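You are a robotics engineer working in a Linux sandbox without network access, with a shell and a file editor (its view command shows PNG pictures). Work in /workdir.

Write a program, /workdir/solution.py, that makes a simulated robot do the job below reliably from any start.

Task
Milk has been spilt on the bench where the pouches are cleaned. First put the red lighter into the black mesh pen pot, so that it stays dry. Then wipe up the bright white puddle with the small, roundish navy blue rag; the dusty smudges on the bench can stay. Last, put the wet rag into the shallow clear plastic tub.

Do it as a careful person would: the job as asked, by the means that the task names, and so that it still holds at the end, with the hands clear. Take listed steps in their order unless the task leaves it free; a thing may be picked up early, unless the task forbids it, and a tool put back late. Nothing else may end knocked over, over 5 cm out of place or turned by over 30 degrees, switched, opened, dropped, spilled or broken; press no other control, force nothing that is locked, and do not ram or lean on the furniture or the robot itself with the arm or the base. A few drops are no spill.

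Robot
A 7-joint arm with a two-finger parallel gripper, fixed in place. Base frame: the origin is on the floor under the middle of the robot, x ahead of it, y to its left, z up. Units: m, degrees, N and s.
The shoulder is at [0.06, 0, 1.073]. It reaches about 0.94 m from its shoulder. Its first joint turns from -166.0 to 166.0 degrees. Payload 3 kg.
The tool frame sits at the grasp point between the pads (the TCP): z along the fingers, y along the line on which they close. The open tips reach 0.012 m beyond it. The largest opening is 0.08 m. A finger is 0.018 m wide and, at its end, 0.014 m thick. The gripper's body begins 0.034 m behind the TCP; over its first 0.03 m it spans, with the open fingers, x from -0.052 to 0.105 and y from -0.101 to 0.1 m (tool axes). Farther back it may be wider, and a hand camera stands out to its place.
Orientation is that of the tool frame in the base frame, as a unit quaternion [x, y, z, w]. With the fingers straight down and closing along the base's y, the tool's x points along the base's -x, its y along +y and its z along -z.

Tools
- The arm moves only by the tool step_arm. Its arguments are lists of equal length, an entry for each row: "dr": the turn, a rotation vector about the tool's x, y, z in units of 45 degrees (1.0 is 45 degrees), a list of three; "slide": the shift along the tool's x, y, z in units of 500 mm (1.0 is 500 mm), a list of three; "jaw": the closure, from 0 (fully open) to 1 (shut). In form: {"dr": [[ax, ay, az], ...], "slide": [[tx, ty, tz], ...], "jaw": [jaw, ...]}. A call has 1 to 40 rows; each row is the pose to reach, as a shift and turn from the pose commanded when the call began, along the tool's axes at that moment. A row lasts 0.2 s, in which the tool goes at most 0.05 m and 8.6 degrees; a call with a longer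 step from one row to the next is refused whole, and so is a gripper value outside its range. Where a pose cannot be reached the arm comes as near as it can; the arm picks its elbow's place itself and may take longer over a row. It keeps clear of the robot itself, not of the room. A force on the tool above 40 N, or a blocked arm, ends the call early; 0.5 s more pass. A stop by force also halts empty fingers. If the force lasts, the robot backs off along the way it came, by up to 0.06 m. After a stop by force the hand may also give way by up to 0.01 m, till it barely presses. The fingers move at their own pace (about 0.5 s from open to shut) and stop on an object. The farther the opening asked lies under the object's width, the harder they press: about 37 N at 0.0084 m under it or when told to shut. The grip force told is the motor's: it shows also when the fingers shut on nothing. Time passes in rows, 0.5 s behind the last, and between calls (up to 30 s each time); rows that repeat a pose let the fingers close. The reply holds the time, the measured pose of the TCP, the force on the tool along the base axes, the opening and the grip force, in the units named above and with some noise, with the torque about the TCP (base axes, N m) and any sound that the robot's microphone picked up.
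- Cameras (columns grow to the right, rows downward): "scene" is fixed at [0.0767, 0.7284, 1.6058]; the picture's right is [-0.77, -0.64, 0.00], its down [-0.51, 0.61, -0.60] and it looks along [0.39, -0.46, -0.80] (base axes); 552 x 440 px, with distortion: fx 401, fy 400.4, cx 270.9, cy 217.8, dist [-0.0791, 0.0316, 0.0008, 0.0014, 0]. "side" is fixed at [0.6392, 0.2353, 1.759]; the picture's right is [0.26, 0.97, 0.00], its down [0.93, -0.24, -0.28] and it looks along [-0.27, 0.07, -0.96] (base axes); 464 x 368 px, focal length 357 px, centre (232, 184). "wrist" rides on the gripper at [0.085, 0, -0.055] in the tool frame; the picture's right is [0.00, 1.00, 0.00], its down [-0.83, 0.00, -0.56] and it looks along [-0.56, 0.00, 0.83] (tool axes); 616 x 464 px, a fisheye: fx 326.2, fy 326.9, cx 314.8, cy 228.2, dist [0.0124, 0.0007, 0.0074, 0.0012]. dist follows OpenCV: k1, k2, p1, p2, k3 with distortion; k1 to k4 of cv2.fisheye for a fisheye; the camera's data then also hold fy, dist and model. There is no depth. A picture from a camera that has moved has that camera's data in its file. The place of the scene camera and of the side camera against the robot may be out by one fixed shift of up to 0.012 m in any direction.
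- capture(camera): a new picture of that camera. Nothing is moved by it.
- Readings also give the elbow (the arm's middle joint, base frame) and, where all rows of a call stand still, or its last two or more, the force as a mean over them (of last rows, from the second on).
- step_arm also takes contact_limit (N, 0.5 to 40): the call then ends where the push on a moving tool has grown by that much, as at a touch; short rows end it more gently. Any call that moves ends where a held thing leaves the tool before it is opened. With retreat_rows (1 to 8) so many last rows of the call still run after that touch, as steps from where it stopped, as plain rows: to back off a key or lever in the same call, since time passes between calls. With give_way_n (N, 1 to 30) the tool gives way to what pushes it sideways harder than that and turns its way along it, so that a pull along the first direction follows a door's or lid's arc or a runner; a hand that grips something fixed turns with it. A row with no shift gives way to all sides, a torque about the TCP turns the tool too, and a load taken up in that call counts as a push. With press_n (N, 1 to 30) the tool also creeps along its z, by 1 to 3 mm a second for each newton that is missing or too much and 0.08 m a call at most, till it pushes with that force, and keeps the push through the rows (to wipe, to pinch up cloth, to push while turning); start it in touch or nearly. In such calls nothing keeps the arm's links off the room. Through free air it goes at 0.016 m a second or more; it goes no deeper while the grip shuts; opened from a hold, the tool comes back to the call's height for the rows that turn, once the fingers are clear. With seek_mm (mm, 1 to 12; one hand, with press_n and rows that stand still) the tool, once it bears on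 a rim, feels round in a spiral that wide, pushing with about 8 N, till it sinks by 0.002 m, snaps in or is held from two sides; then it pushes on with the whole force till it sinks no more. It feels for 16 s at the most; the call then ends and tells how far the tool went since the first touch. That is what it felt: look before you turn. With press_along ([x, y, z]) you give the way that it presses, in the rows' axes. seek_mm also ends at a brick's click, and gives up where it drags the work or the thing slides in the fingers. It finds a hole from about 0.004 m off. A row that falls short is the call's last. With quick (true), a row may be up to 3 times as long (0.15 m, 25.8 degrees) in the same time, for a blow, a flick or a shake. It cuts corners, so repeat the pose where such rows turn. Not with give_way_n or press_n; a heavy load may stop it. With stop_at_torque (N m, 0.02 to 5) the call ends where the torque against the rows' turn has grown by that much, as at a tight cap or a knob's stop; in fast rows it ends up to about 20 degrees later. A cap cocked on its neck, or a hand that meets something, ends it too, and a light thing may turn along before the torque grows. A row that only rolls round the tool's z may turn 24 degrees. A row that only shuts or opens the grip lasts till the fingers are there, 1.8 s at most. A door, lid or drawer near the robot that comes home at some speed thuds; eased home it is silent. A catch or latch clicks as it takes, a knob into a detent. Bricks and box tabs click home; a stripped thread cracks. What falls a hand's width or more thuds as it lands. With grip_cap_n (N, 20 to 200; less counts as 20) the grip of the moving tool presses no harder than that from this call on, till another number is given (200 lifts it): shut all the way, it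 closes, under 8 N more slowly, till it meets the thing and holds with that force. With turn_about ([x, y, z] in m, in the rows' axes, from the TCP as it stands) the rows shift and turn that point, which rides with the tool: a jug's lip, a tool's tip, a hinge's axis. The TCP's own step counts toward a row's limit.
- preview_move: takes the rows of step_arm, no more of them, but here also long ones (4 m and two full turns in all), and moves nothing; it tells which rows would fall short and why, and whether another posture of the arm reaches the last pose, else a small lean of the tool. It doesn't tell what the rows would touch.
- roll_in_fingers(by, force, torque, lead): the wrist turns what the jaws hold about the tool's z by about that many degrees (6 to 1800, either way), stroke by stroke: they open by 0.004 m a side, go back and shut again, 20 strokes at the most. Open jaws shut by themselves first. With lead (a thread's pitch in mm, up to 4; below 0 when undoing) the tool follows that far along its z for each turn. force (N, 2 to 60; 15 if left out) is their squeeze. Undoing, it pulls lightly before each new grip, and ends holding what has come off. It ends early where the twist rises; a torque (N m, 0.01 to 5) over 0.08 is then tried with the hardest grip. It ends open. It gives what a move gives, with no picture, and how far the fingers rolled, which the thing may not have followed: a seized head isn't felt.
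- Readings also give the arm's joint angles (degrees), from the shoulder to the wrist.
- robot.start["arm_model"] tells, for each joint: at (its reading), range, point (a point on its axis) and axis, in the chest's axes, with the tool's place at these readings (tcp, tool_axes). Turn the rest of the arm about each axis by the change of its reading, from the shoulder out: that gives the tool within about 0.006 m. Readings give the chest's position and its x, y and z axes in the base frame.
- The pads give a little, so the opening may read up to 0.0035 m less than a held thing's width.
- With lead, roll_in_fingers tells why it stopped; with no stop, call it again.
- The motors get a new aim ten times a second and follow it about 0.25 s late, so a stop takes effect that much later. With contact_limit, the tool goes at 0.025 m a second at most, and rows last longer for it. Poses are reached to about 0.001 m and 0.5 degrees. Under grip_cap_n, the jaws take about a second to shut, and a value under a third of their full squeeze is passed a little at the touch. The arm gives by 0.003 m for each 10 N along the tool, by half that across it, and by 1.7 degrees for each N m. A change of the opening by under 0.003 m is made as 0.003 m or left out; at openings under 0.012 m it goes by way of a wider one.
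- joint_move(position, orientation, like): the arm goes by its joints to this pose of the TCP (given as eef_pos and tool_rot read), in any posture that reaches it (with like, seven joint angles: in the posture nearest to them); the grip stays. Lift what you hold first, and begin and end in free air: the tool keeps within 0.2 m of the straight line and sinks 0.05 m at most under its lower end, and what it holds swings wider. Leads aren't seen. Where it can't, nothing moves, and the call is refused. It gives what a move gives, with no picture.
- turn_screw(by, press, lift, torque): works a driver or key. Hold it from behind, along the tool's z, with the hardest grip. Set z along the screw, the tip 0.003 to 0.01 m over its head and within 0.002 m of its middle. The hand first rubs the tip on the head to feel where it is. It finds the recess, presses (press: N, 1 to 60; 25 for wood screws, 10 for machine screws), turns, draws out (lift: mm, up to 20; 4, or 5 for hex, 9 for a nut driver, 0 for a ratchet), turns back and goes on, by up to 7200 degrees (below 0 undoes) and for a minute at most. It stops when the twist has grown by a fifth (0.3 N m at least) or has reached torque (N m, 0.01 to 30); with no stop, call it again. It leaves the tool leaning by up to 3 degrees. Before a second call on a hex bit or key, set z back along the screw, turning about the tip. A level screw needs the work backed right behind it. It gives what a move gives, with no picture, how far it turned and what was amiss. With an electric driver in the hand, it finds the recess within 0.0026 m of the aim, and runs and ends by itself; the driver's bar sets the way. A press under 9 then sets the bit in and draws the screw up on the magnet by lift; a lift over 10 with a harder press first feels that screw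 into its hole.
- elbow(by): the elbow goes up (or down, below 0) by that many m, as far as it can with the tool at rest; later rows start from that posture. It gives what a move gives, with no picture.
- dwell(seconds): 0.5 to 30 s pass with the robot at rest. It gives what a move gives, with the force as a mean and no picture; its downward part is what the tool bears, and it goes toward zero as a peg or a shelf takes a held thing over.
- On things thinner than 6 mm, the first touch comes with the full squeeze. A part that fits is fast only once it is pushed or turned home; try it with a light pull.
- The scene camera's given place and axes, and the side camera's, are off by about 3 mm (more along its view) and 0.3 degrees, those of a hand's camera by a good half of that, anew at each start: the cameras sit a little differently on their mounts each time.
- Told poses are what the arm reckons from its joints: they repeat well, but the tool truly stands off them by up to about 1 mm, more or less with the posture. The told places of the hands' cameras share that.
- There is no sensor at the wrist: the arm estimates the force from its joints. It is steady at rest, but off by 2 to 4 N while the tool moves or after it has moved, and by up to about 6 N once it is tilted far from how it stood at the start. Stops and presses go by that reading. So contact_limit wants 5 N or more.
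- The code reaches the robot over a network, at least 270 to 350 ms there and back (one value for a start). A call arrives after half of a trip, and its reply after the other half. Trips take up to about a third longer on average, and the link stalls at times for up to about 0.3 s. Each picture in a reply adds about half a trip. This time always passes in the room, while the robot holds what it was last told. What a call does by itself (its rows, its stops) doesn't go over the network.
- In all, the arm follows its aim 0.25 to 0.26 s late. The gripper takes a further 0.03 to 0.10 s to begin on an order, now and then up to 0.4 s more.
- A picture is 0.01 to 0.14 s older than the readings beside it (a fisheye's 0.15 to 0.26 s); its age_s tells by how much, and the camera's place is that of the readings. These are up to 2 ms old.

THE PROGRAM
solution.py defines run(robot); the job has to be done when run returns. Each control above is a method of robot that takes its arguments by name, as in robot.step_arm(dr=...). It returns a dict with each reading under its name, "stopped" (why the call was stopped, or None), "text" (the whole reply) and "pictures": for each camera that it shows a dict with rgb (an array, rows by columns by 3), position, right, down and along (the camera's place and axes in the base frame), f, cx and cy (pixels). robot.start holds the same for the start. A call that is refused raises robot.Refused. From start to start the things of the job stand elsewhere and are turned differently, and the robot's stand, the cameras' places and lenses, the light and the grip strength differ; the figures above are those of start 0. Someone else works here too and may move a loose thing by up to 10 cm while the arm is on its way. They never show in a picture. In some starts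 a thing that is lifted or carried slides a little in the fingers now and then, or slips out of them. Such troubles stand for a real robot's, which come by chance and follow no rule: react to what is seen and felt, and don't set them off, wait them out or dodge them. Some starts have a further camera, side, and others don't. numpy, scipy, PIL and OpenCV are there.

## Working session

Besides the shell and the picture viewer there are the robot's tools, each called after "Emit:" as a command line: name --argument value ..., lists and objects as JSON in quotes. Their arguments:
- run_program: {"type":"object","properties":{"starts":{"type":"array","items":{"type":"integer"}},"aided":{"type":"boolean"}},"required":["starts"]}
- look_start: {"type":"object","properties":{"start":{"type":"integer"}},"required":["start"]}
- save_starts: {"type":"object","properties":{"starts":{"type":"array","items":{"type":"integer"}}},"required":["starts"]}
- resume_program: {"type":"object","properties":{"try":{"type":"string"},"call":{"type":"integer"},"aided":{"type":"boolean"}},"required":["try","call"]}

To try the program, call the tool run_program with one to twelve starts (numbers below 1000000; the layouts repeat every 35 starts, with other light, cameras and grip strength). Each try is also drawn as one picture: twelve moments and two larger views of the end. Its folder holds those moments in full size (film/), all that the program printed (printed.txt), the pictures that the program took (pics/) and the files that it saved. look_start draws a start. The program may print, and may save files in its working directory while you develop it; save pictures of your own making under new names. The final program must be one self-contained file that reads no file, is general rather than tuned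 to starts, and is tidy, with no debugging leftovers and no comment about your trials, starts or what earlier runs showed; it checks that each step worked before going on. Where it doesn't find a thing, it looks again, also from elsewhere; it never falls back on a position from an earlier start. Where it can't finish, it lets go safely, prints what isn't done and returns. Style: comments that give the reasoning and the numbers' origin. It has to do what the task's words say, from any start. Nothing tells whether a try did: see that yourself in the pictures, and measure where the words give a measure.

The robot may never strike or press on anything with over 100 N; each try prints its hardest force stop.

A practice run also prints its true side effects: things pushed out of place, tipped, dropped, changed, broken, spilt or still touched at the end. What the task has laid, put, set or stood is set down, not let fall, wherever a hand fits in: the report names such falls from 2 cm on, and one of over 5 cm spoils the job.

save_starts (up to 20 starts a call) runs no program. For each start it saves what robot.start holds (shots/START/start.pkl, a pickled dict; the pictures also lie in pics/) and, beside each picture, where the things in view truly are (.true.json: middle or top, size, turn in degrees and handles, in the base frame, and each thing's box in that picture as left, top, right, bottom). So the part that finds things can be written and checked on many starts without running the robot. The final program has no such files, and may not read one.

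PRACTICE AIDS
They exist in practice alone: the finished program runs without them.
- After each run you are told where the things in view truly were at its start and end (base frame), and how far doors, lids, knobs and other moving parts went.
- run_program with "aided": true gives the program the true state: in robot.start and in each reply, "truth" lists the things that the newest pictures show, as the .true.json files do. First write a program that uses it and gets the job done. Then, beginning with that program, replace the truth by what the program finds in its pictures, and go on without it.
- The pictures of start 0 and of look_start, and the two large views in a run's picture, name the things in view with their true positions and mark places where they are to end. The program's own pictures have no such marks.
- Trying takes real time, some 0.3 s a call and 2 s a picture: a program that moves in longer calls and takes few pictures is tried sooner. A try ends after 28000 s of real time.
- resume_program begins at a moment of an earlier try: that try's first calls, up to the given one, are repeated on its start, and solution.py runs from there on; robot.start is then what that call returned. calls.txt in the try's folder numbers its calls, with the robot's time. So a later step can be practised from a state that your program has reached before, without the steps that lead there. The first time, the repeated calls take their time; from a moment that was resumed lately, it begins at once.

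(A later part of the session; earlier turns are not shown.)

```bash
cd /workdir && cat src/5_job.py | head -c 29000
```

```text
# ---------------------------------------------------------------------------- the arm

class Arm:
    """Moves the tool through poses given in the base frame."""

    def __init__(self, robot):
        self.robot, self.opening = robot, OPENING
        self._note(robot.start)

    def _note(self, reply):
        position, self.width = np.array(reply["eef_pos"], float), reply["grip_width"]
        upturned = Rotation.from_quat(reply["tool_rot"]) * Rotation.from_rotvec([0, np.pi, 0])
        yaw, pitch, roll = upturned.as_euler("ZYX", degrees=True)
        about = bearing(position) - reply["joint angles"][6]    # tells the yaw's whole turns
        self.pose = np.array([*position, about + wrap(yaw - about), pitch, -roll])
        return reply["stopped"]

    def unfold(self, pose):
        """Goes by the joints into the plain elbow-up posture, which later moves then keep."""
        like = [bearing(pose), 15, 0, 95, 0, 70, bearing(pose) - pose[3]]
        self._note(self.robot.joint_move(position=pose[:3].tolist(), like=[float(q) for q in like],
                                         orientation=Rotation.from_matrix(axes_of(pose)).as_quat().tolist()))

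    def follow(self, poses, step=0.03, **options):
        """Rows of at most step m and 7 degrees through the poses; returns why it stopped, if it did."""
        rows = [self.pose]
        for pose in poses:
            turn = np.degrees(Rotation.from_matrix(axes_of(rows[-1]).T @ axes_of(pose)).magnitude())
            count = max(length(pose[:3] - rows[-1][:3]) / step, max(turn, length(pose[3:] - rows[-1][3:])) / 7)
            rows += list(np.linspace(rows[-1], pose, int(count) + 2)[1:])
        for first in range(1, len(rows), 40):
            part, axes = np.array(rows[first:first + 40]), axes_of(self.pose)
            if "press_n" in options:
                options["press_along"] = (-axes[2]).tolist()    # straight down
            stopped = self._note(self.robot.step_arm(
                dr=(Rotation.from_matrix(axes.T @ axes_of(part)).as_rotvec() / (np.pi / 4)).tolist(),
                slide=((part[:, :3] - self.pose[:3]) @ axes / 0.5).tolist(),
                jaw=[float(1 - self.opening / OPENING)] * len(part), **options))
            if stopped:
                return stopped
        return None

    def go(self, poses, step=0.03, **options):
        """Like follow, for moves that have to arrive."""
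        stopped = self.follow(poses, step, **options)
        error = self.pose - poses[-1]
        if stopped or length(error[:3]) > 0.008 or length(wrap(error[3:])) > 3:
            raise Setback(f"a move ended early: {stopped or 'it fell short'}")

    def stay(self, rows, **options):
        return self.follow([self.pose] * rows, **options)

    def jaws(self, opening, rows=3, **options):
        self.opening = opening
        self.stay(rows, **options)


# ---------------------------------------------------------------------------- the job

class Job:
    """The steps of the job. Each can be begun again from wherever a setback left things."""

    def __init__(self, robot):
        self.robot, self.arm = robot, Arm(robot)
        self.room = self.tint = self.lighter = self.rag = self.puddle = self.milk = None
        self.held = self.grip = None
        self.lost = set()       # the things that are no longer where they were last seen
        self.centre = self.first_guess()
        self.detours = iter([12, -24, 60, -100, 150, -200])

    # Looking.

    def first_guess(self):
        """The middle of the work: the rag if a start picture shows it, else where they look."""
        views = [View(picture) for picture in self.robot.start["pictures"].values()]
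        for view in views:
            rag = find_rag([view], SHOULDER[:2], REACH)
            if rag is not None:
                return rag.xy
        eye, along = views[0].eye, views[0].axes[2]
        return SHOULDER[:2] + 0.8 * REACH * heading(bearing(eye + along * (BENCH - eye[2]) / along[2]))

    def picture(self):
        hand = [placed(part, self.arm.pose) for part in fingers(self.arm.width) + PALM]
        return View(self.robot.capture(camera="wrist")["pictures"]["wrist"], self.tint, hand)

    def look_at(self, xy, top=BENCH):
        """A picture of a place: from 0.26 m straight above, or past the rag if that is held."""
        if self.held == "rag":
            self.travel(plan_glance(self.room, self.arm.pose, xy, top, self.risk()))
        else:
            load = [self.grip.load] if self.held else []
            self.travel(camera_pose(self.room, self.arm.pose[3:], at_height(xy, BENCH + 0.26), xy, load))
        if not self.held and self.arm.opening < OPENING:
            self.arm.jaws(OPENING, 1)   # so that the fingers hide less
        return self.picture()

    def scan(self):
        """Six views in two rows, from 0.39 m up; the far row looks down the pouches' fronts."""
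        way, far = bearing(self.centre), length(self.centre - SHOULDER[:2])
        side = 22 if bearing(self.arm.pose) > way else -22
        views = []
        for turn, out in ((side, -0.2), (0, -0.2), (-side, -0.2), (-side, 0.03), (0, 0.03), (side, 0.03)):
            eye, target = (SHOULDER[:2] + (far + r) * heading(way + turn) for r in (out, out / 2 - 0.03))
            # The camera only gets as far as the second row on the hand's outer side.
            angles = [way + turn + (120 if out > 0 else 15), 30, 0]
            pose = camera_pose(None, angles, at_height(eye, BENCH + 0.39), target)
            if views:
                self.arm.follow([pose], 0.045)
            else:
                self.rise(pose[2])
                self.arm.unfold(pose)
            views.append(self.picture())
        return views

    def survey(self):
        views = self.scan()
        pot, tub, lighter, rag = (find(views, self.centre, 0.55)
                                  for find in (find_pot, find_tub, find_lighter, find_rag))
        puddle = tub and find_puddle(views, self.centre, 0.55, tub)
        for name, thing in zip(("pot", "tub", "lighter", "rag", "puddle"), (pot, tub, lighter, rag, puddle)):
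            if thing is None:
                way = bearing(self.centre) + next(self.detours)
                self.centre = SHOULDER[:2] + 0.8 * REACH * heading(way)
                raise Setback(f"did not see the {name}")
        self.lighter, self.rag, self.puddle, self.milk = lighter, rag, puddle, puddle.points
        self.room = Room(views, self.centre, pot, tub, lighter, puddle)
        # Close-ups show too little bench to tell its colour from.
        self.tint = np.median([view.tint for view in views], 0)

    def search(self, name, find, near, top=BENCH):
        """Looks for a thing where it was last seen, then round about, then all over the bench."""
        for aim in [near, *(near + 0.08 * heading(bearing(near) + np.array([100, -100])))]:
            thing = find([self.look_at(aim, top)], near, 0.2)
            if thing:
                break
        else:
            thing = find(self.scan(), self.centre, 0.55)
        if not thing:
            raise Setback(f"did not see the {name}")
        if length(thing.xy - aim) > 0.04:
            thing = find([self.look_at(thing.xy, top)], thing.xy, 0.05) or thing
        self.lost.discard(name)
        return thing

    def missing(self, name):
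        self.lost.add(name)
        return Setback(f"the {name} is not where it was")

    def mind_pot(self, view):
        """Stops short of going down if the picture shows that the pot has been moved."""
        pot = find_pot([view], self.room.pot.xy, 0.12)
        if pot and length(pot.xy - self.room.pot.xy) > 0.015:
            self.room.pot = pot
            raise self.missing("pot")

    # Moving.

    def risk(self):
        """How bad each place on the bench is for the held thing to be carried over."""
        room, xy = self.room, self.room.grid.xy
        hazards = [(room.to_edge, 20), (room.to_tall, 5), (room.to_small, 5)]
        hazards += [(room.to_milk, 20), (room.to_tub(xy), 5)] if self.held == "lighter" else [(room.to_pot(xy), 20)]
        return sum(weight * np.clip(1 - gap / 0.08, 0, 1) for gap, weight in hazards)

    def travel(self, goal):
        arm = self.arm
        if self.held:
            way = self.room.route(arm.pose, goal, arm.width, [self.grip.load], self.risk())
        else:
            way = self.room.route(arm.pose, goal, max(arm.width, arm.opening))
        try:
            arm.go(way, 0.03 if self.held else 0.04)
        except Setback:
            self.check_hold()
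            self.room.failed.append(goal)
            raise
        self.check_hold()

    def rise(self, z):
        if z > self.arm.pose[2] + 0.002:
            self.arm.follow([self.arm.pose + (z - self.arm.pose[2]) * UP], 0.015)

    def check_hold(self):
        """Notices when the fingers have come together on nothing."""
        if self.held and self.arm.width < {"lighter": 0.006, "rag": 0.001}[self.held]:
            name, self.held = self.held, None
            self.lost.add(name)
            raise Setback(f"the {name} is not in the fingers")

    def attempt(self, step, tries):
        for left in reversed(range(tries)):
            try:
                return step()
            except (Setback, self.robot.Refused) as trouble:
                if not left:
                    raise
                print(f"{trouble}; trying again")
            with suppress(Setback):
                self.check_hold()
            self.rise(BENCH + 0.05)

    # The lighter.

    def take_lighter(self, grip):
        """Comes over the lighter, makes sure that it is still there, grips and lifts it."""
        arm, pose = self.arm, grip.pose
        arm.opening = grip.opening
        self.travel(pose + 0.045 * UP)
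        view = self.picture()
        self.mind_pot(view)
        if not lighter_is_at(view, self.lighter):
            raise self.missing("lighter")
        self.lost.add("lighter")
        arm.go([pose + 0.025 * UP], 0.015)
        arm.go([pose], 0.005, contact_limit=8)
        arm.jaws(0.0)
        self.held, self.grip = "lighter", grip
        self.check_hold()
        arm.go([pose + 0.025 * UP], 0.01)

    def set_down(self, pose):
        """Lowers the held thing to a pose, or until it touches, lets go and draws back."""
        self.travel(pose + 0.025 * UP)
        self.arm.follow([pose], 0.004, contact_limit=6)
        self.arm.jaws(0.04)
        self.held = None
        self.rise(pose[2] + 0.04)

    def fetch_lighter(self):
        """Ends holding the lighter by its foot, after laying it elsewhere if there is no room."""
        grip = plan_foot_grip(self.room, self.rag, self.lighter)
        LOG("foot grip", grip.pose, grip.cost)
        if grip.cost > 7:
            plain, turn = plan_plain_grip(self.room, self.rag, self.lighter)
            spot = plan_relay(self.room, self.rag, plain, turn)
            LOG("relay", plain.pose, plain.opening, plain.cost, spot)
            self.take_lighter(plain)
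            self.set_down(spot)
            self.lighter = self.search("lighter", find_lighter, spot[:2])
            grip = plan_foot_grip(self.room, self.rag, self.lighter)
        if not np.isfinite(grip.cost):
            raise Setback("found no room for the hand at the lighter's foot")
        self.take_lighter(grip)

    def lower_into_pot(self):
        arm, room = self.arm, self.room
        over, inside = plan_pot_entry(room, arm.pose, self.grip.load)
        LOG("entry", inside)
        self.travel(over)
        # This view is too slanting to aim by, but it shows whether the pot is still there.
        seen = find_pot([self.picture()], room.pot.xy, 0.02)
        if not seen or length(seen.xy - room.pot.xy) > 0.008:
            raise self.missing("pot")
        arm.follow([inside], 0.005, contact_limit=6)
        self.check_hold()
        if arm.pose[2] > inside[2] + 0.012:
            arm.follow([over], 0.015)
            self.lost.add("pot")
            raise Setback("the hand met something on its way into the pot")
        # Open, the fingers could jam in the rim and lift the pot, so they narrow again first.
        width = arm.width
        arm.jaws(width + 0.007)
        self.held = None
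        arm.jaws(width + 0.003, 1)
        self.rise(inside[2] + 0.06)

    def lighter_in_pot(self):
        room = self.room
        view = self.look_at(room.pot.xy)
        pot = find_pot([view], room.pot.xy, 0.03)
        if not pot:
            raise self.missing("pot")
        room.pot, grid = pot, Grid(pot.xy, POT_RADIUS, 0.001)
        red = (view.lay("red", grid, BENCH + POT_HEIGHT / 2) > 0.5) & (room.to_pot(grid.xy) < 0)
        LOG("red in pot", red.sum())
        return red.sum() * grid.cell ** 2 > 1e-4

    def stow_lighter(self):
        room, last = self.room, self.arm.pose[:2]
        if "pot" in self.lost:
            room.pot = self.search("pot", find_pot, room.pot.xy)
        if not self.held:
            if "lighter" in self.lost:
                if room.to_pot(last) < 0.07 and self.lighter_in_pot():
                    return
                self.lighter = self.search("lighter", find_lighter, last)
            self.fetch_lighter()
        self.lower_into_pot()
        if not self.lighter_in_pot():
            raise Setback("the lighter is not to be seen in the pot")

    # The rag.

    def take_rag(self):
        """Stands the open fingertips on the rag and gathers a fold between them."""
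        arm = self.arm
        if "rag" in self.lost:
            self.rag = self.search("rag", find_rag, arm.pose[:2])
        pose = plan_pinch(self.room, arm.pose, self.rag)
        arm.opening = RAG_OPENING
        self.travel(pose + 0.07 * UP)
        view = self.picture()
        self.mind_pot(view)
        seen = find_rag([view], self.rag.xy, 0.12)
        LOG("rag", self.rag.xy, seen and seen.xy, pose)
        if not seen or length(seen.xy - self.rag.xy) > 0.02:
            raise self.missing("rag")
        self.lost.add("rag")
        arm.go([pose + 0.015 * UP], 0.02)
        arm.follow([pose + 0.003 * UP], 0.004, contact_limit=6)
        arm.stay(5, press_n=6)
        arm.jaws(0.0, 2, press_n=6)
        self.held, self.grip = "rag", Grip(pose, RAG_OPENING, HANGING_RAG, 0.0)
        self.rise(RAG_CARRY)
        self.check_hold()

    def milk_left(self):
        grid = Grid(self.puddle.xy, 0.1, 0.001)
        white = self.look_at(self.puddle.xy).lay("white", grid, BENCH, "uncovered")
        near = grid.gap(self.puddle.points)
        LOG("milk", (white > 0.5)[near < 0.02].sum(), np.isnan(white)[near < 0.003].mean())
        blobs = grid.blobs((white > 0.5) & (near < 0.02), 6e-6)
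        return grid.xy[np.any(blobs, 0)] if blobs else None

    def wipe(self):
        arm = self.arm
        if not self.held:
            self.take_rag()
        over, landing, *lanes = plan_wipe(self.room, arm.pose, self.milk)
        self.travel(over + (RAG_CARRY - over[2]) * UP)
        arm.follow([landing + 0.007 * UP], 0.015)
        arm.stay(5, press_n=5)
        stopped = arm.follow([pose + (arm.pose[2] - pose[2]) * UP for pose in lanes], 0.015, press_n=5)
        self.rise(RAG_CARRY)
        self.check_hold()
        left = self.milk_left()
        if left is not None:
            self.milk = left
            raise Setback("some milk is left" + (f" ({stopped})" if stopped else ""))

    def rag_in_tub(self):
        room = self.room
        view = self.look_at(room.tub.xy)
        room.tub = find_tub([view], room.tub.xy, 0.12) or room.tub
        rag = find_rag([view], room.tub.xy, 0.12, BENCH + TUB_HEIGHT)
        LOG("in tub", rag and (np.mean(room.to_tub(rag.points) < 0.004), room.to_tub(rag.points).max()))
        return rag and np.mean(room.to_tub(rag.points) < 0.004) > 0.9

    def stow_rag(self):
        arm, room = self.arm, self.room
        if not self.held:
            self.take_rag()
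        if "tub" in self.lost:
            room.tub = self.search("tub", find_tub, room.tub.xy, BENCH + TUB_HEIGHT)
        entry = plan_tub_entry(room, arm.pose)
        LOG("tub entry", entry, in_frame(entry[:2], room.tub), wrap(entry[3] - room.tub.yaw, 180))
        self.travel(entry + (RAG_CARRY + TUB_HEIGHT - 0.015 - entry[2]) * UP)
        seen = find_tub([self.picture()], room.tub.xy, 0.02)
        if not seen or length(seen.xy - room.tub.xy) > 0.01 or abs(wrap(seen.yaw - room.tub.yaw, 180)) > 8:
            raise self.missing("tub")
        arm.follow([entry + 0.04 * UP], 0.012)
        arm.follow([entry], 0.005, contact_limit=6)
        arm.jaws(TUB_OPENING, 1)
        self.held = None
        self.rise(BENCH + TUB_HEIGHT + 0.004)
        arm.jaws(0.028, 1)
        self.rise(RAG_CARRY)
        if not self.rag_in_tub():
            raise Setback("the rag does not lie within the tub")

    def let_go(self):
        """Leaves the hand empty and clear of the bench."""
        if self.held:
            with suppress(Setback, self.robot.Refused):
                self.set_down(plan_put_aside(self.room, self.arm.pose, self.grip.pose, self.risk()))
        self.rise(BENCH + 0.25)


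def run(robot):
    job = Job(robot)
    steps = [("finding the things", job.survey, 6), ("the lighter into the pot", job.stow_lighter, 8),
             ("wiping up the milk", job.wipe, 8), ("the rag into the tub", job.stow_rag, 6)]
    try:
        while steps:
            job.attempt(*steps[0][1:])
            steps.pop(0)
        print("done")
    except (Setback, robot.Refused) as trouble:
        print(f"{trouble}. Not done: {', '.join(name for name, _, _ in steps)}")
    job.let_go()
```

```bash
cd /workdir && cat src/2_see.py; cat dev/tail.py; cat build.py
```

```text
# ---------------------------------------------------------------------------- pictures

class Grid:
    """A level square of cells; axis 0 runs along x, axis 1 along y."""

    def __init__(self, centre, half, cell):
        ticks = np.arange(-round(half / cell), round(half / cell) + 1) * cell
        self.cell = cell
        self.xy = np.stack(np.meshgrid(centre[0] + ticks, centre[1] + ticks, indexing="ij"), -1)

    def index(self, xy):
        return (xy - self.xy[0, 0]) / self.cell

    def read(self, values, xy):
        where = np.moveaxis(self.index(np.atleast_2d(xy)), -1, 0)
        return ndimage.map_coordinates(values, where, order=1, mode="nearest")

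    def blobs(self, mask, least_area):
        """The connected parts of a mask, the largest first."""
        labels, _ = ndimage.label(mask)
        areas = np.bincount(labels.ravel())[1:] * self.cell ** 2
        return [labels == k + 1 for k in np.argsort(-areas) if areas[k] >= least_area]

    def patch(self, mask):
        return Patch(self.xy[mask].mean(0), self.xy[mask])

    def depth(self, mask):
        """How far each cell lies inside a mask."""
        return ndimage.distance_transform_edt(np.pad(mask, 1))[1:-1, 1:-1] * self.cell

    def mask(self, points):
        """The cells that hold any of the points."""
        cells = np.zeros(self.xy.shape[:2], bool)
        cells[tuple(np.clip(np.rint(self.index(points)).astype(int), 0, len(cells) - 1).T)] = True
        return cells

    def gap(self, points):
        """How far each cell lies from the nearest of the points."""
        return self.depth(~self.mask(points))


class View:
    """A picture with its camera, sorted into colours.

    Colours are log ratios taken against the bench's own blue-grey, which cancels the
    exposure and the colour cast. Against it, neutral things (tub, pot, milk) have a
    blue-to-red ratio of about -0.16, the bench 0 +- 0.04 and the brown floor -0.55.
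    """

    def __init__(self, picture, tint=None, hand=()):
        self.picture = picture
        self.eye = np.asarray(picture["position"], float)
        self.axes = np.array([picture["right"], picture["down"], picture["along"]], float)
        # The 8 keeps the grain in dark pixels from passing for colour.
        logs = np.log(cv2.GaussianBlur(np.asarray(picture["rgb"], np.float32), (0, 0), 0.8) + 8)
        self.free = self._outside(hand, logs.shape[:2])
        self.tint = self._bench_tint(logs[self.free]) if tint is None else tint
        logs -= self.tint
        r, g, b = np.moveaxis(logs, -1, 0)
        blue, plain = b - r, np.abs(g - (r + b) / 2) < 0.12
        self.bench = plain & (np.abs(blue) < 0.09)
        light = logs.mean(-1)
        self.light = light - np.median(light[self.bench & self.free] if self.bench.any() else light)
        self.red = (r - g > 0.6) & (g - b < 0.3)
        self.navy = (b - g > 0.27) & (g - r < b - g + 0.1) & (g - r > -0.05)
        self.vivid = (np.ptp(logs, axis=-1) > 0.9) & ~self.navy
        self.white = plain & (self.light > 0.5) & (blue < -0.07) & (blue > -0.33)
        self.grey = np.interp(blue, [-0.42, -0.3, -0.13, -0.05], [0, 1, 1, 0]) * plain
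        self.uncovered = self.free & ~morph(self.vivid | self.navy | self.red, cv2.MORPH_DILATE, 2)
        self.floor = (blue < -0.35) & self.uncovered
        self.pale = np.where(self.floor, np.nan, self.light - 1.5 * blue)

    def _outside(self, hand, shape):
        """The pixels that the hand's own parts (boxes given by their points) leave free."""
        covered = np.zeros(shape, np.uint8)
        for part in hand:
            uv = self.project(part)
            uv = uv[np.isfinite(uv[:, 0])]
            if len(uv) > 2:
                cv2.fillConvexPoly(covered, cv2.convexHull(uv.astype(np.int32)), 1)
        return ~morph(covered, cv2.MORPH_DILATE, 9)

    @staticmethod
    def _bench_tint(logs):
        """The commonest greyish colour that is not brown."""
        blue = logs[:, 2] - logs[:, 0]
        greyish = (np.abs(logs[:, 1] - logs.mean(1)) < 0.1) & (np.abs(logs[:, 1] - np.log(90)) < 0.6)
        counts, edges = np.histogram(blue[greyish], 60, (0.0, 0.6))
        mode = edges[np.argmax(ndimage.gaussian_filter1d(counts.astype(float), 3))] + 0.005
        chosen = logs[greyish & (np.abs(blue - mode) < 0.06)]
        if not len(chosen):
            return np.zeros(3, np.float32)
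        return (chosen - chosen.mean(1, keepdims=True)).mean(0)

    def project(self, points):
        """Pixels of points in the base frame, by OpenCV's lens models; NaN out of sight."""
        c = self.picture
        x, y, z = np.moveaxis((points - self.eye) @ self.axes.T, -1, 0)
        k = c.get("dist", np.zeros(5))
        off_axis = np.arctan2(np.hypot(x, y), z)
        if c.get("model") == "fisheye":
            t = off_axis ** 2
            scale = off_axis * (1 + t * (k[0] + t * (k[1] + t * (k[2] + t * k[3]))))
            scale = np.where(off_axis < 1.4, scale / (np.hypot(x, y) + 1e-12), np.nan)
            u, v = x * scale, y * scale
        else:
            z = np.where(off_axis < 0.9, z, np.nan)
            x, y = x / z, y / z
            t = x * x + y * y
            scale = 1 + t * (k[0] + t * (k[1] + t * k[4]))
            u = x * scale + 2 * k[2] * x * y + k[3] * (t + 2 * x * x)
            v = y * scale + 2 * k[3] * x * y + k[2] * (t + 2 * y * y)
        return np.stack([c["cx"] + c["f"] * u, c["cy"] + c.get("fy", c["f"]) * v], -1)

    def sample(self, name, points, where="free"):
        """One of the colour layers at points in the base frame; NaN where it is not seen."""
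        uv = np.nan_to_num(self.project(points), nan=-9).astype(np.float32)
        layer = np.where(getattr(self, where), getattr(self, name), np.nan).astype(np.float32)
        values = cv2.remap(layer, uv[..., 0], uv[..., 1], cv2.INTER_LINEAR, borderValue=np.nan)
        return values.reshape(points.shape[:-1])

    def lay(self, name, grid, z, where="free"):
        """A colour layer as it falls on a level grid."""
        return self.sample(name, at_height(grid.xy, z), where)


def mean_seen(layers):
    layers = np.array(layers)
    count = np.isfinite(layers).sum(0)
    return np.where(count > 0, np.nansum(layers, 0) / np.maximum(count, 1), np.nan).astype(np.float32)


def mosaic(views, name, grid, z, where="free"):
    """The mean of a layer over the views. Only what truly lies at height z stays sharp."""
    return mean_seen([view.lay(name, grid, z, where) for view in views])


def outline_field(view, grid, height):
    """Arrows of length up to 1 into whatever is paler than the bench, along its outline.

    The outline of a thing with upright walls is its rim on the far side and its foot on
    the near side. Each is laid on its own level, so that they join into the ground plan.
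    """
    to_eye = np.moveaxis(view.eye[:2] - grid.xy, -1, 0)
    sides = []
    for z, facing in ((BENCH + height, 1), (BENCH + 0.003, -1)):
        pale = cv2.GaussianBlur(view.lay("pale", grid, z, "uncovered"), (5, 5), 0.001 / grid.cell)
        # The tub is about 0.45 paler than the bench; a quarter of that within 2 mm is an edge.
        rise = np.array(np.gradient(pale)) * max(0.002 / grid.cell, 1) / 0.11
        size = np.hypot(*rise) + 1e-9
        sides.append(rise / size * np.tanh(size) * (facing * (rise * to_eye).sum(0) > 0))
    return np.where(np.isnan(sides).all(0), np.nan, np.nansum(sides, 0))


def mean_under(layer, stencil, factor=1.0):
    """The mean of layer * factor under a stencil at every place; it fades where under half is seen."""
    total, seen = (cv2.filter2D(a.astype(np.float32), -1, (b / stencil.sum()).astype(np.float32),
                                borderType=cv2.BORDER_CONSTANT)
                   for a, b in ((np.nan_to_num(layer), stencil * factor), (np.isfinite(layer), stencil)))
    return total / np.maximum(seen, 0.5)


def band(distance, low, high, cell):
    """A stencil with soft edges for low < distance < high."""
    return np.clip(np.minimum(distance - low, high - distance) / cell + 0.5, 0, 1)


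def peak(grid, score):
    """The best place within the arm's reach, and its score."""
    score = score * within_reach(grid.xy)
    best = np.unravel_index(np.argmax(score), score.shape)
    return grid.xy[best], float(score[best])


# ---------------------------------------------------------------------------- the things

def match_pot(views, grid):
    """A grey disc on the bench with a thin grey ring straight above it, at the rim's height."""
    edge = length(Grid((0, 0), 0.055, grid.cell).xy) - POT_RADIUS
    low, high = (mosaic(views, "grey", grid, z, "uncovered")
                 for z in (BENCH + 0.003, BENCH + POT_HEIGHT - 0.003))
    low -= mosaic(views, "white", grid, BENCH + 0.003, "uncovered")

    def ring(layer, inner, outer):
        return mean_under(layer, band(edge, inner, outer, grid.cell))

    base = ring(low, -0.01, 0.001) - ring(low, 0.001, 0.009)
    rim = ring(high, -0.003, 0.0005) - (ring(high, 0.002, 0.006) + ring(high, -0.009, -0.005)) / 2
    xy, score = peak(grid, np.sqrt(np.maximum(base, 0) * np.maximum(rim, 0)))
    return Thing(xy, 0.0), score


def match_tub(views, grid, yaws):
    """A pale outline of the tub's shape that is grey, but not white, inside."""
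    field = mean_seen([outline_field(view, grid, TUB_HEIGHT) for view in views])
    grey = (mosaic(views, "grey", grid, BENCH + 0.003, "uncovered")
            - 0.5 * mosaic(views, "white", grid, BENCH + 0.003, "uncovered"))
    best = None, 0.0
    for yaw in yaws:
        edge = box_distance(in_frame(Grid((0, 0), 0.085, grid.cell).xy, Thing(0.0, yaw)), TUB_HALF, 0.012)
        line = np.exp(-(edge / max(grid.cell, 0.0015)) ** 2)
        outline = sum(mean_under(part, line, -slope) for part, slope in zip(field, np.gradient(edge, grid.cell)))
        xy, score = peak(grid, outline * np.clip(1.5 * mean_under(grey, edge < 0), 0, 1))
        if score > best[1]:
            best = Thing(xy, float(yaw)), score
    return best


def find_pot(views, near, within):
    rough, _ = match_pot(views, Grid(near, within + 0.05, 0.002))
    pot, score = match_pot(views, Grid(rough.xy, 0.065, 0.0005))
    LOG("pot", pot, score)
    return pot if score > 0.3 else None


def find_tub(views, near, within):
    rough, _ = match_tub(views, Grid(near, within + 0.08, 0.003), range(0, 180, 6))
    if rough is None:
        return None
    tub, score = match_tub(views, Grid(rough.xy, 0.1, 0.001), rough.yaw + np.arange(-5, 6))
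    LOG("tub", tub, score)
    return tub if score > 0.3 else None


def likeness_to_head(view, end):
    """How much one end of the lighter's body looks like its head.

    A black key and a metal hood lie side by side beyond that end, and the pale label stops
    short of it.
    """
    def light(along, across):
        xy = end.xy + combinations(along, across) @ heading(np.array([end.yaw, end.yaw + 90]))
        return np.nan_to_num(view.sample("light", at_height(xy, BENCH + LIGHTER_THICKNESS))).mean()

    dark, bright = sorted(light([0.037, 0.04, 0.043], [side * 0.004, side * 0.007]) for side in (-1, 1))
    return min(-dark, 0.4) + min(bright - dark, 1) / 2 - 2 * light([0.021, 0.023, 0.025], [-0.003, 0, 0.003])


def lighters_in(view, grid):
    """Red bars of the lighter's size, each with its yaw from the head to the foot."""
    z = BENCH + LIGHTER_THICKNESS / 2
    red = view.lay("red", grid, z)
    hidden = morph(np.isnan(red), cv2.MORPH_DILATE, 2)
    for blob in grid.blobs(morph(red > 0.5, cv2.MORPH_CLOSE, 0.003 / grid.cell), 3e-4):
        centre, sides, yaw = cv2.minAreaRect(grid.xy[blob].astype(np.float32) * 1000)
        centre, sides = np.array(centre) / 1000, np.array(sides) / 1000
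        # Seen aslant, the top and the flanks stick out past the outline at mid height.
        ways = heading(np.array([yaw, yaw + 90]))
        ends = (ways @ (centre - view.eye[:2]))[:, None] + sides[:, None] * [-0.5, 0.5]
        ends += np.abs(ends) * [0.5, -0.5] * LIGHTER_THICKNESS / (view.eye[2] - z)
        centre, sides = view.eye[:2] + ends.mean(1) @ ways, ends[:, 1] - ends[:, 0]
        if hidden[blob].any() or abs(sides.max() - LIGHTER_BODY) > 0.01 or not 0.008 < sides.min() < 0.032:
            continue
        yaw += 90 * (sides[1] > sides[0])
        yaw = min(yaw, yaw + 180, key=lambda way: likeness_to_head(view, Thing(centre, way)))
        LOG("bar", centre, sides, likeness_to_head(view, Thing(centre, yaw + 180)) - likeness_to_head(view, Thing(centre, yaw)), quiet=True)
        yield Thing(centre - heading(yaw) * (LIGHTER_HALF[0] - LIGHTER_BODY / 2), wrap(yaw))


def find_lighter(views, near, within):
    """The bar that most views agree on; a red stripe higher up shifts from view to view."""
    grid = Grid(near, within + 0.05, 0.0007 if within < 0.2 else 0.0015)
    seen = [(bar, view) for view in views for bar in lighters_in(view, grid)]

    def merit(item):
        bar, view = item
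        return sum(length(bar.xy - other.xy) < 0.01 for other, _ in seen) - length(bar.xy - view.eye[:2])

    return max(seen, key=merit)[0] if seen else None


def lighter_is_at(view, lighter):
    """Whether red runs along both sides of the place where the lighter should be."""
    grid = Grid(lighter.xy, 0.05, 0.001)
    red = in_frame(grid.xy[view.lay("red", grid, BENCH + LIGHTER_THICKNESS) > 0.5], lighter)
    red = red[box_distance(red, LIGHTER_HALF) < 0.006]
    if len(red) * grid.cell ** 2 < 3e-4:
        return False
    low, high = np.percentile(red, [1, 99], axis=0)
    LOG("lighter at", low, high)
    return high[0] - low[0] > LIGHTER_BODY - 0.01 and high[0] > 0.033 and abs(low[1] + high[1]) < 0.011


def find_rag(views, near, within, z=BENCH + 0.003):
    """The largest navy patch within the arm's reach."""
    grid = Grid(near, within + RAG_RADIUS, 0.003)
    layers = [np.where(view.lay("vivid", grid, z) > 0.5, np.nan, view.lay("navy", grid, z))
              for view in views]
    navy = morph(mean_seen(layers) > 0.55, cv2.MORPH_OPEN, 2)
    for blob in grid.blobs(navy, 12e-4):
        if within_reach(grid.patch(blob).xy):
            return grid.patch(blob)
    return None


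def find_puddle(views, near, within, tub):
    """The widest solid white patch that has bare bench round it.

    Dust is speckled and lets the bench's blue through, chalk is narrow, and the glare
    in the tub and the white cloths further back are not ringed by bench.
    """
    grid = Grid(near, within, 0.002)
    white, bench = mosaic(views, "white", grid, BENCH, "uncovered"), mosaic(views, "bench", grid, BENCH, "uncovered")
    best, widest = None, 0.018
    for blob in grid.blobs(white > 0.6, 6e-4):
        points = grid.xy[blob]
        ring = morph(blob, cv2.MORPH_DILATE, 8) & ~morph(blob, cv2.MORPH_DILATE, 3)
        width = grid.depth(blob).max() * np.nan_to_num(bench[ring]).mean()
        LOG("white", points.mean(0), len(points) * 4e-2, width, quiet=True)
        if (width > widest and np.ptp(points, axis=0).max() < 0.16
                and within_reach(points).all()
                and box_distance(in_frame(points.mean(0), tub), TUB_HALF) > 0):
            best, widest = grid.patch(blob), width
    return best


def find_bench(views, grid, inside):
    """The cells of the bench top: those round a point of it where no view sees the floor."""
    layers = np.array([view.lay("floor", grid, BENCH) for view in views])
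    floor = morph((layers > 0.5).any(0) | np.isnan(layers).all(0), cv2.MORPH_OPEN, 0.015 / grid.cell)
    labels, _ = ndimage.label(~floor)
    return labels == labels[grid.mask(inside)].max()


def carve_heights(views, grid, ground):
    """How high the other things stand over each cell of the ground.

    A point is empty if some view sees bench or floor through it. What is left is a hull
    round the pouches and bottles that errs on the large side. 0.2 m is above them all.
    """
    for view in views:
        # Stripes, zips and windows are grey like the bench, but lie between coloured cloth.
        stripe = 0.02 * view.picture["f"] / (view.eye[2] - BENCH)
        solid = morph(morph(view.vivid, cv2.MORPH_OPEN, 1), cv2.MORPH_CLOSE, stripe)
        view.solid = ndimage.binary_fill_holes(solid) | (view.light < -0.95) | (view.light > 0.65)
    levels, layers = np.arange(0.01, 0.2, 0.01), [ground]
    for level in levels:
        solid = np.array([view.lay("solid", grid, BENCH + level) for view in views])
        # A point that hardly any view shows counts as taken only if the one under it is.
        layers.append(ground & ~(solid < 0.5).any(0) & (((solid >= 0.5).sum(0) > 1) | layers[-1]))
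    taken = np.array([morph(layer, cv2.MORPH_OPEN, 0.013 / grid.cell) for layer in layers[1:]])
    # Where the shadows of two things cross, a ghost floats in the air; real things stand.
    parts, _ = ndimage.label(taken)
    taken &= np.isin(parts, parts[:3])
    return (taken * (levels[:, None, None] + 0.005)).max(0)


import pickle, time, traceback
np.set_printoptions(precision=4, suppress=True, linewidth=200)
_log = []
def LOG(*a, quiet=False):
    if a[0] != 'heights': _log.append('   ' + ' '.join(str(x) for x in a))
class _Rec:
    def __init__(s, r): s.r = r; s.start = r.start; s.Refused = r.Refused; s.calls = []
    def __getattr__(s, n):
        def f(**k):
            try: o = getattr(s.r, n)(**k)
            except s.r.Refused as e:
                s.calls.append((n, k, str(e))); _log.append(f'{n} REFUSED {e}'); raise
            s.calls.append((n, k, o))
            x = {a: b for a, b in k.items() if a not in ('dr', 'slide', 'jaw', 'press_along', 'position', 'orientation', 'like')}
            if 'eef_pos' in o:
                _log.append(f"{len(s.calls)} {n[:5]} {len(k.get('jaw', []))} {x or ''} t{o['clock']} p{o['eef_pos']} F{o['contact_force']} w{o['grip_width']}/{o['finger_force']} q{np.round(o['joint angles']).astype(int).tolist()} {o['stopped'] or ''} {o.get('sound') or o.get('heard') or ''}")
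            else: _log.append(f'{len(s.calls)} {n} {x}')
            return o
        return f
_run = run
def run(robot):
    r = _Rec(robot)
    try: _run(r)
    except Exception: print(traceback.format_exc()[-900:])
    finally:
        open('log.txt', 'w').write('\n'.join(_log) + '\n'); pickle.dump((r.start, r.calls), open('rec.pkl', 'wb'))
_print = print
def print(*a): _log.append('>> ' + ' '.join(map(str, a))); _print(*a)
import glob,sys,re
s='\n\n'.join(open(f).read().rstrip('\n')+'\n' for f in sorted(glob.glob('/workdir/src/[1-9]_*.py')))
if 'final' in sys.argv: s=''.join(l for l in s.splitlines(True) if not l.strip().startswith('LOG('))
else: s+=open('/workdir/dev/tail.py').read()
compile(s,'s','exec'); open('/workdir/solution.py','w').write(s); print(len(s.splitlines()),'lines')
```

```bash
cd /workdir && cat dev/lg.sh; dev/lg.sh 011_start7 entry 70 | cut -c1-230
```

```text
#!/bin/bash
# lg.sh run from-pattern [count]
sed -n "/$2/,\$p" /workdir/runs/$1/log.txt | grep -v -e 'cheapest look 0' -e '^   bar' -e '^   white' | sed -e "s/{'camera': 'wrist'}//; s/Thing(xy=array//; s/step_ //; s/np.float64//g; s/contact_limit/cl/" | cut -c1-165 | head -${3:-40}
   entry [  0.6897   0.3025   0.858   85.7754 -33.       0.    ]
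67 40  t159.5 p[0.6538, 0.3427, 0.9581] F[1.4, 0.1, 1.9] w0.0222/34.0 q[29, 24, 0, 108, 24, 32, -54]  
68 7  t161.8 p[0.6906, 0.3162, 0.9586] F[0.7, 0.2, -0.8] w0.0222/33.2 q[12, 29, 11, 100, 38, 42, -91]  
69 capture 
   pot ([0.6888, 0.3041]), yaw=0.0) 0.47211867570877075
70 21 {'cl': 6} t164.9 p[0.6902, 0.3129, 0.9331] F[1.0, -1.4, -0.2] w0.0222/34.2 q[12, 31, 12, 101, 38, 40, -93] stopped in row 7: the force on the tool changed by a
71 2  t166.3 p[0.6905, 0.3159, 0.9595] F[0.0, -1.5, -0.6] w0.0222/34.6 q[12, 29, 12, 100, 37, 42, -91]  
>> the hand met something on its way into the pot. Not done: the lighter into the pot, wiping up the milk, the rag into the tub
   cheapest put down what it holds 1.3196819553005987 136 2816
72 28  t173.2 p[0.5903, 0.3769, 0.8024] F[0.9, 1.3, 0.0] w0.0222/34.3 q[51, 51, -10, 82, -26, 70, -44]  
73 7 {'cl': 6} t175.4 p[0.5905, 0.3748, 0.7767] F[0.0, -1.6, 3.9] w0.0222/34.0 q[50, 54, -9, 82, -26, 69, -44]  
74 3  t177.2 p[0.5902, 0.3751, 0.7753] F[2.1, 0.6, 2.0] w0.0402/0.0 q[51, 54, -10, 81, -26, 69, -44]  
75 3  t178.7 p[0.5904, 0.3748, 0.8175] F[1.1, -1.7, 1.9] w0.0402/0.0 q[51, 50, -9, 83, -26, 72, -45]  
76 13  t182.2 p[0.59, 0.3735, 1.0105] F[0.8, -1.1, -1.3] w0.0402/0.1 q[51, 34, -9, 80, -27, 88, -52]  
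```

```bash
cd /workdir && dev/lg.sh 011_start7 'foot grip' 150 | cut -c1-200; cat runs/011_start7/printed.txt
```

```text
   foot grip [  0.5367   0.5606   0.7764 -16.6992  23.       0.    ] 2.845412061685406
13 40  t36.1 p[0.3794, 0.6949, 0.9971] F[1.2, 1.1, 1.0] w0.04/0.1 q[74, 65, -4, 28, -23, 97, -69]  
step_arm REFUSED row 1 steps farther than a row can; nothing moved
>> row 1 steps farther than a row can; nothing moved; trying again
   foot grip [  0.5367   0.5606   0.7764 -16.6992  23.       0.    ] 2.845412061685406
15 33  t38.6 p[0.38, 0.693, 0.9957] F[0.6, 1.0, 2.3] w0.04/0.0 q[73, 66, -4, 26, -23, 98, -69]  
>> a move ended early: it fell short; trying again
   foot grip [  0.5367   0.5606   0.7764 -16.6992  23.       0.    ] 12.845412061685407
   cheapest take the lighter 1.0242332151896028 337 990
   cheapest lay the lighter down 1.030670638692772 383 2240
   relay [  0.5056   0.5699   0.7752 -36.6992  10.       0.    ] 0.04702755298373762 1.0242332151896028 [  0.4756   0.5699   0.7752 -33.0188  10.       0.    ]
16 36  t41.4 p[0.3809, 0.6907, 0.9964] F[-0.4, 1.1, 0.3] w0.047/0.1 q[74, 64, -5, 30, -21, 97, -68]  
>> a move ended early: it fell short; trying again
   foot grip [  0.5367   0.5606   0.7764 -16.6992  23.       0.    ] 12.845412061685407
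   cheapest take the lighter 1.0242332151896028 337 990
   cheapest lay the lighter down 1.030670638692772 348 2240
   relay [  0.5056   0.5699   0.7752 143.3008 -10.       0.    ] 0.04702755298373762 1.0242332151896028 [  0.4756   0.5699   0.7752 146.9812 -10.       0.    ]
17 14  t45.8 p[0.5058, 0.5709, 0.8205] F[-1.3, 0.1, 1.3] w0.047/0.1 q[34, 52, 21, 81, -9, 50, -90]  
18 capture 
   pot ([0.4548, 0.0691]), yaw=0.0) 0.0
   lighter at [-0.0223 -0.0147] [0.0459 0.0093]
19 2  t47.9 p[0.5055, 0.5691, 0.8002] F[0.3, -0.2, 1.9] w0.047/0.0 q[34, 54, 21, 81, -9, 48, -90]  
20 6 {'cl': 8} t49.9 p[0.5057, 0.5707, 0.7747] F[1.1, 0.3, 2.2] w0.047/0.0 q[35, 57, 20, 80, -10, 47, -90]  
21 3  t51.7 p[0.5056, 0.5703, 0.7746] F[0.1, -0.2, 1.4] w0.0222/34.1 q[35, 57, 20, 80, -10, 47, -90]  
22 3  t53.2 p[0.5051, 0.5694, 0.8003] F[0.7, -1.3, 0.5] w0.0222/34.5 q[34, 54, 21, 81, -9, 49, -91]  
23 10  t56.1 p[0.4768, 0.5709, 0.8008] F[0.4, 1.4, 1.9] w0.0222/34.0 q[34, 51, 23, 86, -11, 46, -91]  
24 7 {'cl': 6} t58.4 p[0.4749, 0.5698, 0.7744] F[0.4, -1.4, 5.0] w0.0222/34.2 q[34, 54, 22, 86, -11, 44, -91]  
25 3  t60.1 p[0.4749, 0.5698, 0.7746] F[0.4, -1.3, 3.3] w0.0402/0.0 q[34, 54, 22, 86, -12, 45, -91]  
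26 3  t61.6 p[0.4752, 0.5689, 0.8146] F[0.0, -1.2, -0.3] w0.0402/0.1 q[34, 49, 22, 87, -10, 48, -91]  
27 12  t65.2 p[0.4331, 0.587, 0.9309] F[0.5, 0.1, 1.8] w0.0402/0.1 q[57, 34, 8, 93, -42, 58, -71]  
28 1  t66.5 p[0.4331, 0.587, 0.9308] F[0.4, 0.1, 1.8] w0.08/0.1 q[57, 34, 8, 93, -42, 58, -71]  
29 capture 
30 38  t72.3 p[0.4603, 0.5712, 0.8916] F[2.5, -0.9, 3.7] w0.04/0.1 q[60, 74, 0, 25, -15, 111, -27]  
>> a move ended early: it fell short; trying again
   foot grip [  0.5077   0.5503   0.7768 -33.6901  38.       0.    ] 10.0
   cheapest take the lighter 0.011962077529260432 328 990
   cheapest lay the lighter down 0.7977180306894688 414 2144
   relay [  0.4806   0.5683   0.7738 146.3099   0.       0.    ] 0.039 0.011962077529260432 [  0.4806   0.5683   0.7738 128.4936   0.       0.    ]
31 17  t77.3 p[0.4801, 0.5687, 0.8191] F[0.1, 1.2, 2.3] w0.04/0.1 q[36, 49, 22, 87, -22, 49, -81]  
32 capture 
   pot ([0.4548, 0.0691]), yaw=0.0) 0.0
   lighter at [-0.0246 -0.0128] [0.0441 0.0108]
33 2  t79.5 p[0.4812, 0.5685, 0.7985] F[2.1, -1.1, 1.4] w0.04/0.1 q[36, 51, 21, 86, -23, 47, -80]  
34 5 {'cl': 8} t81.5 p[0.4806, 0.5672, 0.7736] F[0.5, -0.5, 0.7] w0.04/0.0 q[37, 54, 20, 86, -24, 45, -80]  
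35 3  t83.2 p[0.4806, 0.5672, 0.7738] F[0.5, -0.9, 1.0] w0.0221/34.9 q[37, 54, 20, 86, -24, 45, -80]  
36 3  t84.7 p[0.4806, 0.5688, 0.7993] F[-1.0, -0.1, 1.3] w0.0221/33.2 q[36, 51, 22, 86, -22, 47, -81]  
37 9  t87.5 p[0.4808, 0.568, 0.7989] F[0.2, 0.8, 1.8] w0.0221/33.7 q[39, 50, 18, 87, -20, 46, -64]  
38 7 {'cl': 6} t89.8 p[0.4804, 0.5685, 0.774] F[-1.3, -1.0, 3.8] w0.0221/34.1 q[39, 53, 18, 86, -20, 44, -64]  
39 3  t91.5 p[0.4804, 0.5685, 0.7732] F[-1.4, -0.9, 2.0] w0.0401/0.0 q[39, 53, 18, 86, -20, 44, -64]  
40 3  t93.0 p[0.4803, 0.5681, 0.814] F[1.5, -0.9, 0.3] w0.0401/0.1 q[38, 49, 19, 87, -19, 47, -64]  
41 13  t96.8 p[0.4379, 0.5861, 0.9303] F[0.1, -0.9, 0.5] w0.0401/0.1 q[52, 35, 14, 92, -45, 60, -70]  
42 1  t98.1 p[0.4379, 0.5861, 0.9304] F[0.2, -0.8, 0.3] w0.08/0.0 q[52, 35, 14, 92, -45, 60, -70]  
43 capture 
44 40  t104.0 p[0.4601, 0.5712, 0.8946] F[0.8, -1.4, 1.9] w0.04/0.1 q[60, 72, 0, 27, -14, 110, -27]  
step_arm REFUSED row 1 steps farther than a row can; nothing moved
>> row 1 steps farther than a row can; nothing moved; trying again
   foot grip [  0.5019   0.5452   0.7768 -51.3402  38.       0.    ] 0.09290343675668365
46 28  t106.4 p[0.4597, 0.5694, 0.8945] F[-0.7, -1.4, 1.6] w0.04/0.1 q[60, 71, -3, 30, -11, 109, -26]  
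>> a move ended early: it fell short; trying again
   foot grip [  0.5019   0.5452   0.7764 -51.3402  23.       0.    ] 2.930507511128475
47 28  t108.6 p[0.4604, 0.5661, 0.8934] F[1.5, 0.9, 1.1] w0.04/0.1 q[60, 73, -4, 25, -8, 112, -22]  
>> a move ended early: it fell short; trying again
   foot grip [  0.5019   0.5452   0.7768 -51.3402  38.       0.    ] 10.092903436756684
   cheapest take the lighter 0.0 295 990
   cheapest lay the lighter down 1.3403964667272399 377 2128
   relay [  0.4816   0.5706   0.7738 128.6598   0.       0.    ] 0.039 0.0 [  0.4516   0.5406   0.7738 128.5363   0.       0.    ]
48 15  t113.0 p[0.4811, 0.5705, 0.8192] F[0.1, -1.6, 3.2] w0.04/0.0 q[46, 47, 10, 87, -10, 47, -70]  
49 capture 
   pot ([0.4548, 0.0691]), yaw=0.0) 0.0
   lighter at [-0.024  -0.0133] [0.0448 0.0102]
50 2  t115.1 p[0.4818, 0.5703, 0.7989] F[-0.5, -1.9, 3.3] w0.04/0.0 q[46, 49, 9, 86, -10, 45, -69]  
51 6 {'cl': 8} t117.2 p[0.4815, 0.5708, 0.7732] F[-0.3, -0.4, 2.8] w0.04/0.1 q[46, 52, 9, 85, -11, 44, -70]  
52 3  t118.9 p[0.4814, 0.5707, 0.7732] F[-0.3, -0.5, 2.9] w0.0222/34.1 q[46, 52, 9, 85, -11, 44, -70]  
53 3  t120.4 p[0.4814, 0.5706, 0.7991] F[0.0, -1.0, 0.4] w0.0222/34.3 q[46, 49, 10, 86, -10, 46, -70]  
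54 7  t122.8 p[0.4524, 0.5406, 0.7989] F[1.0, -1.1, 1.1] w0.0222/34.0 q[45, 43, 10, 98, -11, 40, -68]  
55 7 {'cl': 6} t125.2 p[0.4516, 0.5406, 0.7741] F[-1.9, -0.7, 2.8] w0.0222/34.3 q[45, 46, 10, 98, -11, 38, -67]  
56 3  t126.8 p[0.4515, 0.5407, 0.7741] F[-1.9, -0.6, 2.9] w0.0402/0.0 q[45, 46, 10, 98, -11, 38, -67]  
57 3  t128.3 p[0.4507, 0.5408, 0.8133] F[0.4, -1.6, -0.1] w0.0402/0.0 q[46, 41, 9, 99, -9, 41, -68]  
58 11  t131.7 p[0.4231, 0.5763, 0.9304] F[0.9, -1.5, 1.6] w0.0402/0.0 q[64, 40, 1, 81, -28, 75, -53]  
59 1  t133.0 p[0.4231, 0.5763, 0.9303] F[0.9, -1.5, 1.5] w0.08/0.0 q[64, 40, 1, 81, -28, 75, -53]  
60 capture 
61 36  t142.6 p[0.4727, 0.5149, 0.8216] F[-0.8, -1.1, 0.8] w0.04/0.0 q[48, 40, -4, 101, 57, 50, 55]  
62 capture 
   pot ([0.4548, 0.0691]), yaw=0.0) 0.0
   lighter at [-0.0284 -0.0136] [0.0379 0.01  ]
63 2  t144.6 p[0.4725, 0.5153, 0.8023] F[-1.2, -0.5, 2.3] w0.04/0.1 q[47, 43, -3, 100, 57, 50, 54]  
64 6 {'cl': 8} t146.7 p[0.4726, 0.5158, 0.7765] F[-0.4, -0.2, 1.3] w0.04/0.0 q[47, 46, -2, 99, 59, 47, 52]  
65 3  t148.4 p[0.4726, 0.5156, 0.7765] F[-0.5, -0.1, 1.2] w0.0222/34.1 q[47, 46, -2, 99, 59, 47, 52]  
66 3  t149.9 p[0.4729, 0.5154, 0.8018] F[-0.7, 0.1, 0.3] w0.0222/34.2 q[47, 43, -3, 100, 57, 49, 54]  
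   cheapest reach the pot 2.534218599733075 138 399
   entry [  0.6897   0.3025   0.858   85.7754 -33.       0.    ]
67 40  t159.5 p[0.6538, 0.3427, 0.9581] F[1.4, 0.1, 1.9] w0.0222/34.0 q[29, 24, 0, 108, 24, 32, -54]  
68 7  t161.8 p[0.6906, 0.3162, 0.9586] F[0.7, 0.2, -0.8] w0.0222/33.2 q[12, 29, 11, 100, 38, 42, -91]  
69 capture 
   pot ([0.6888, 0.3041]), yaw=0.0) 0.47211867570877075
70 21 {'cl': 6} t164.9 p[0.6902, 0.3129, 0.9331] F[1.0, -1.4, -0.2] w0.0222/34.2 q[12, 31, 12, 101, 38, 40, -93] stopped in row 7: the force on the tool changed by a
71 2  t166.3 p[0.6905, 0.3159, 0.9595] F[0.0, -1.5, -0.6] w0.0222/34.6 q[12, 29, 12, 100, 37, 42, -91]  
>> the hand met something on its way into the pot. Not done: the lighter into the pot, wiping up the milk, the rag into the tub
   cheapest put down what it holds 1.3196819553005987 136 2816
72 28  t173.2 p[0.5903, 0.3769, 0.8024] F[0.9, 1.3, 0.0] w0.0222/34.3 q[51, 51, -10, 82, -26, 70, -44]  
73 7 {'cl': 6} t175.4 p[0.5905, 0.3748, 0.7767] F[0.0, -1.6, 3.9] w0.0222/34.0 q[50, 54, -9, 82, -26, 69, -44]  
74 3  t177.2 p[0.5902, 0.3751, 0.7753] F[2.1, 0.6, 2.0] w0.0402/0.0 q[51, 54, -10, 81, -26, 69, -44]  
75 3  t178.7 p[0.5904, 0.3748, 0.8175] F[1.1, -1.7, 1.9] w0.0402/0.0 q[51, 50, -9, 83, -26, 72, -45]  
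76 13  t182.2 p[0.59, 0.3735, 1.0105] F[0.8, -1.1, -1.3] w0.0402/0.1 q[51, 34, -9, 80, -27, 88, -52]  
row 1 steps farther than a row can; nothing moved; trying again
a move ended early: it fell short; trying again
a move ended early: it fell short; trying again
a move ended early: it fell short; trying again
row 1 steps farther than a row can; nothing moved; trying again
a move ended early: it fell short; trying again
a move ended early: it fell short; trying again
the hand met something on its way into the pot. Not done: the lighter into the pot, wiping up the milk, the rag into the tub
```

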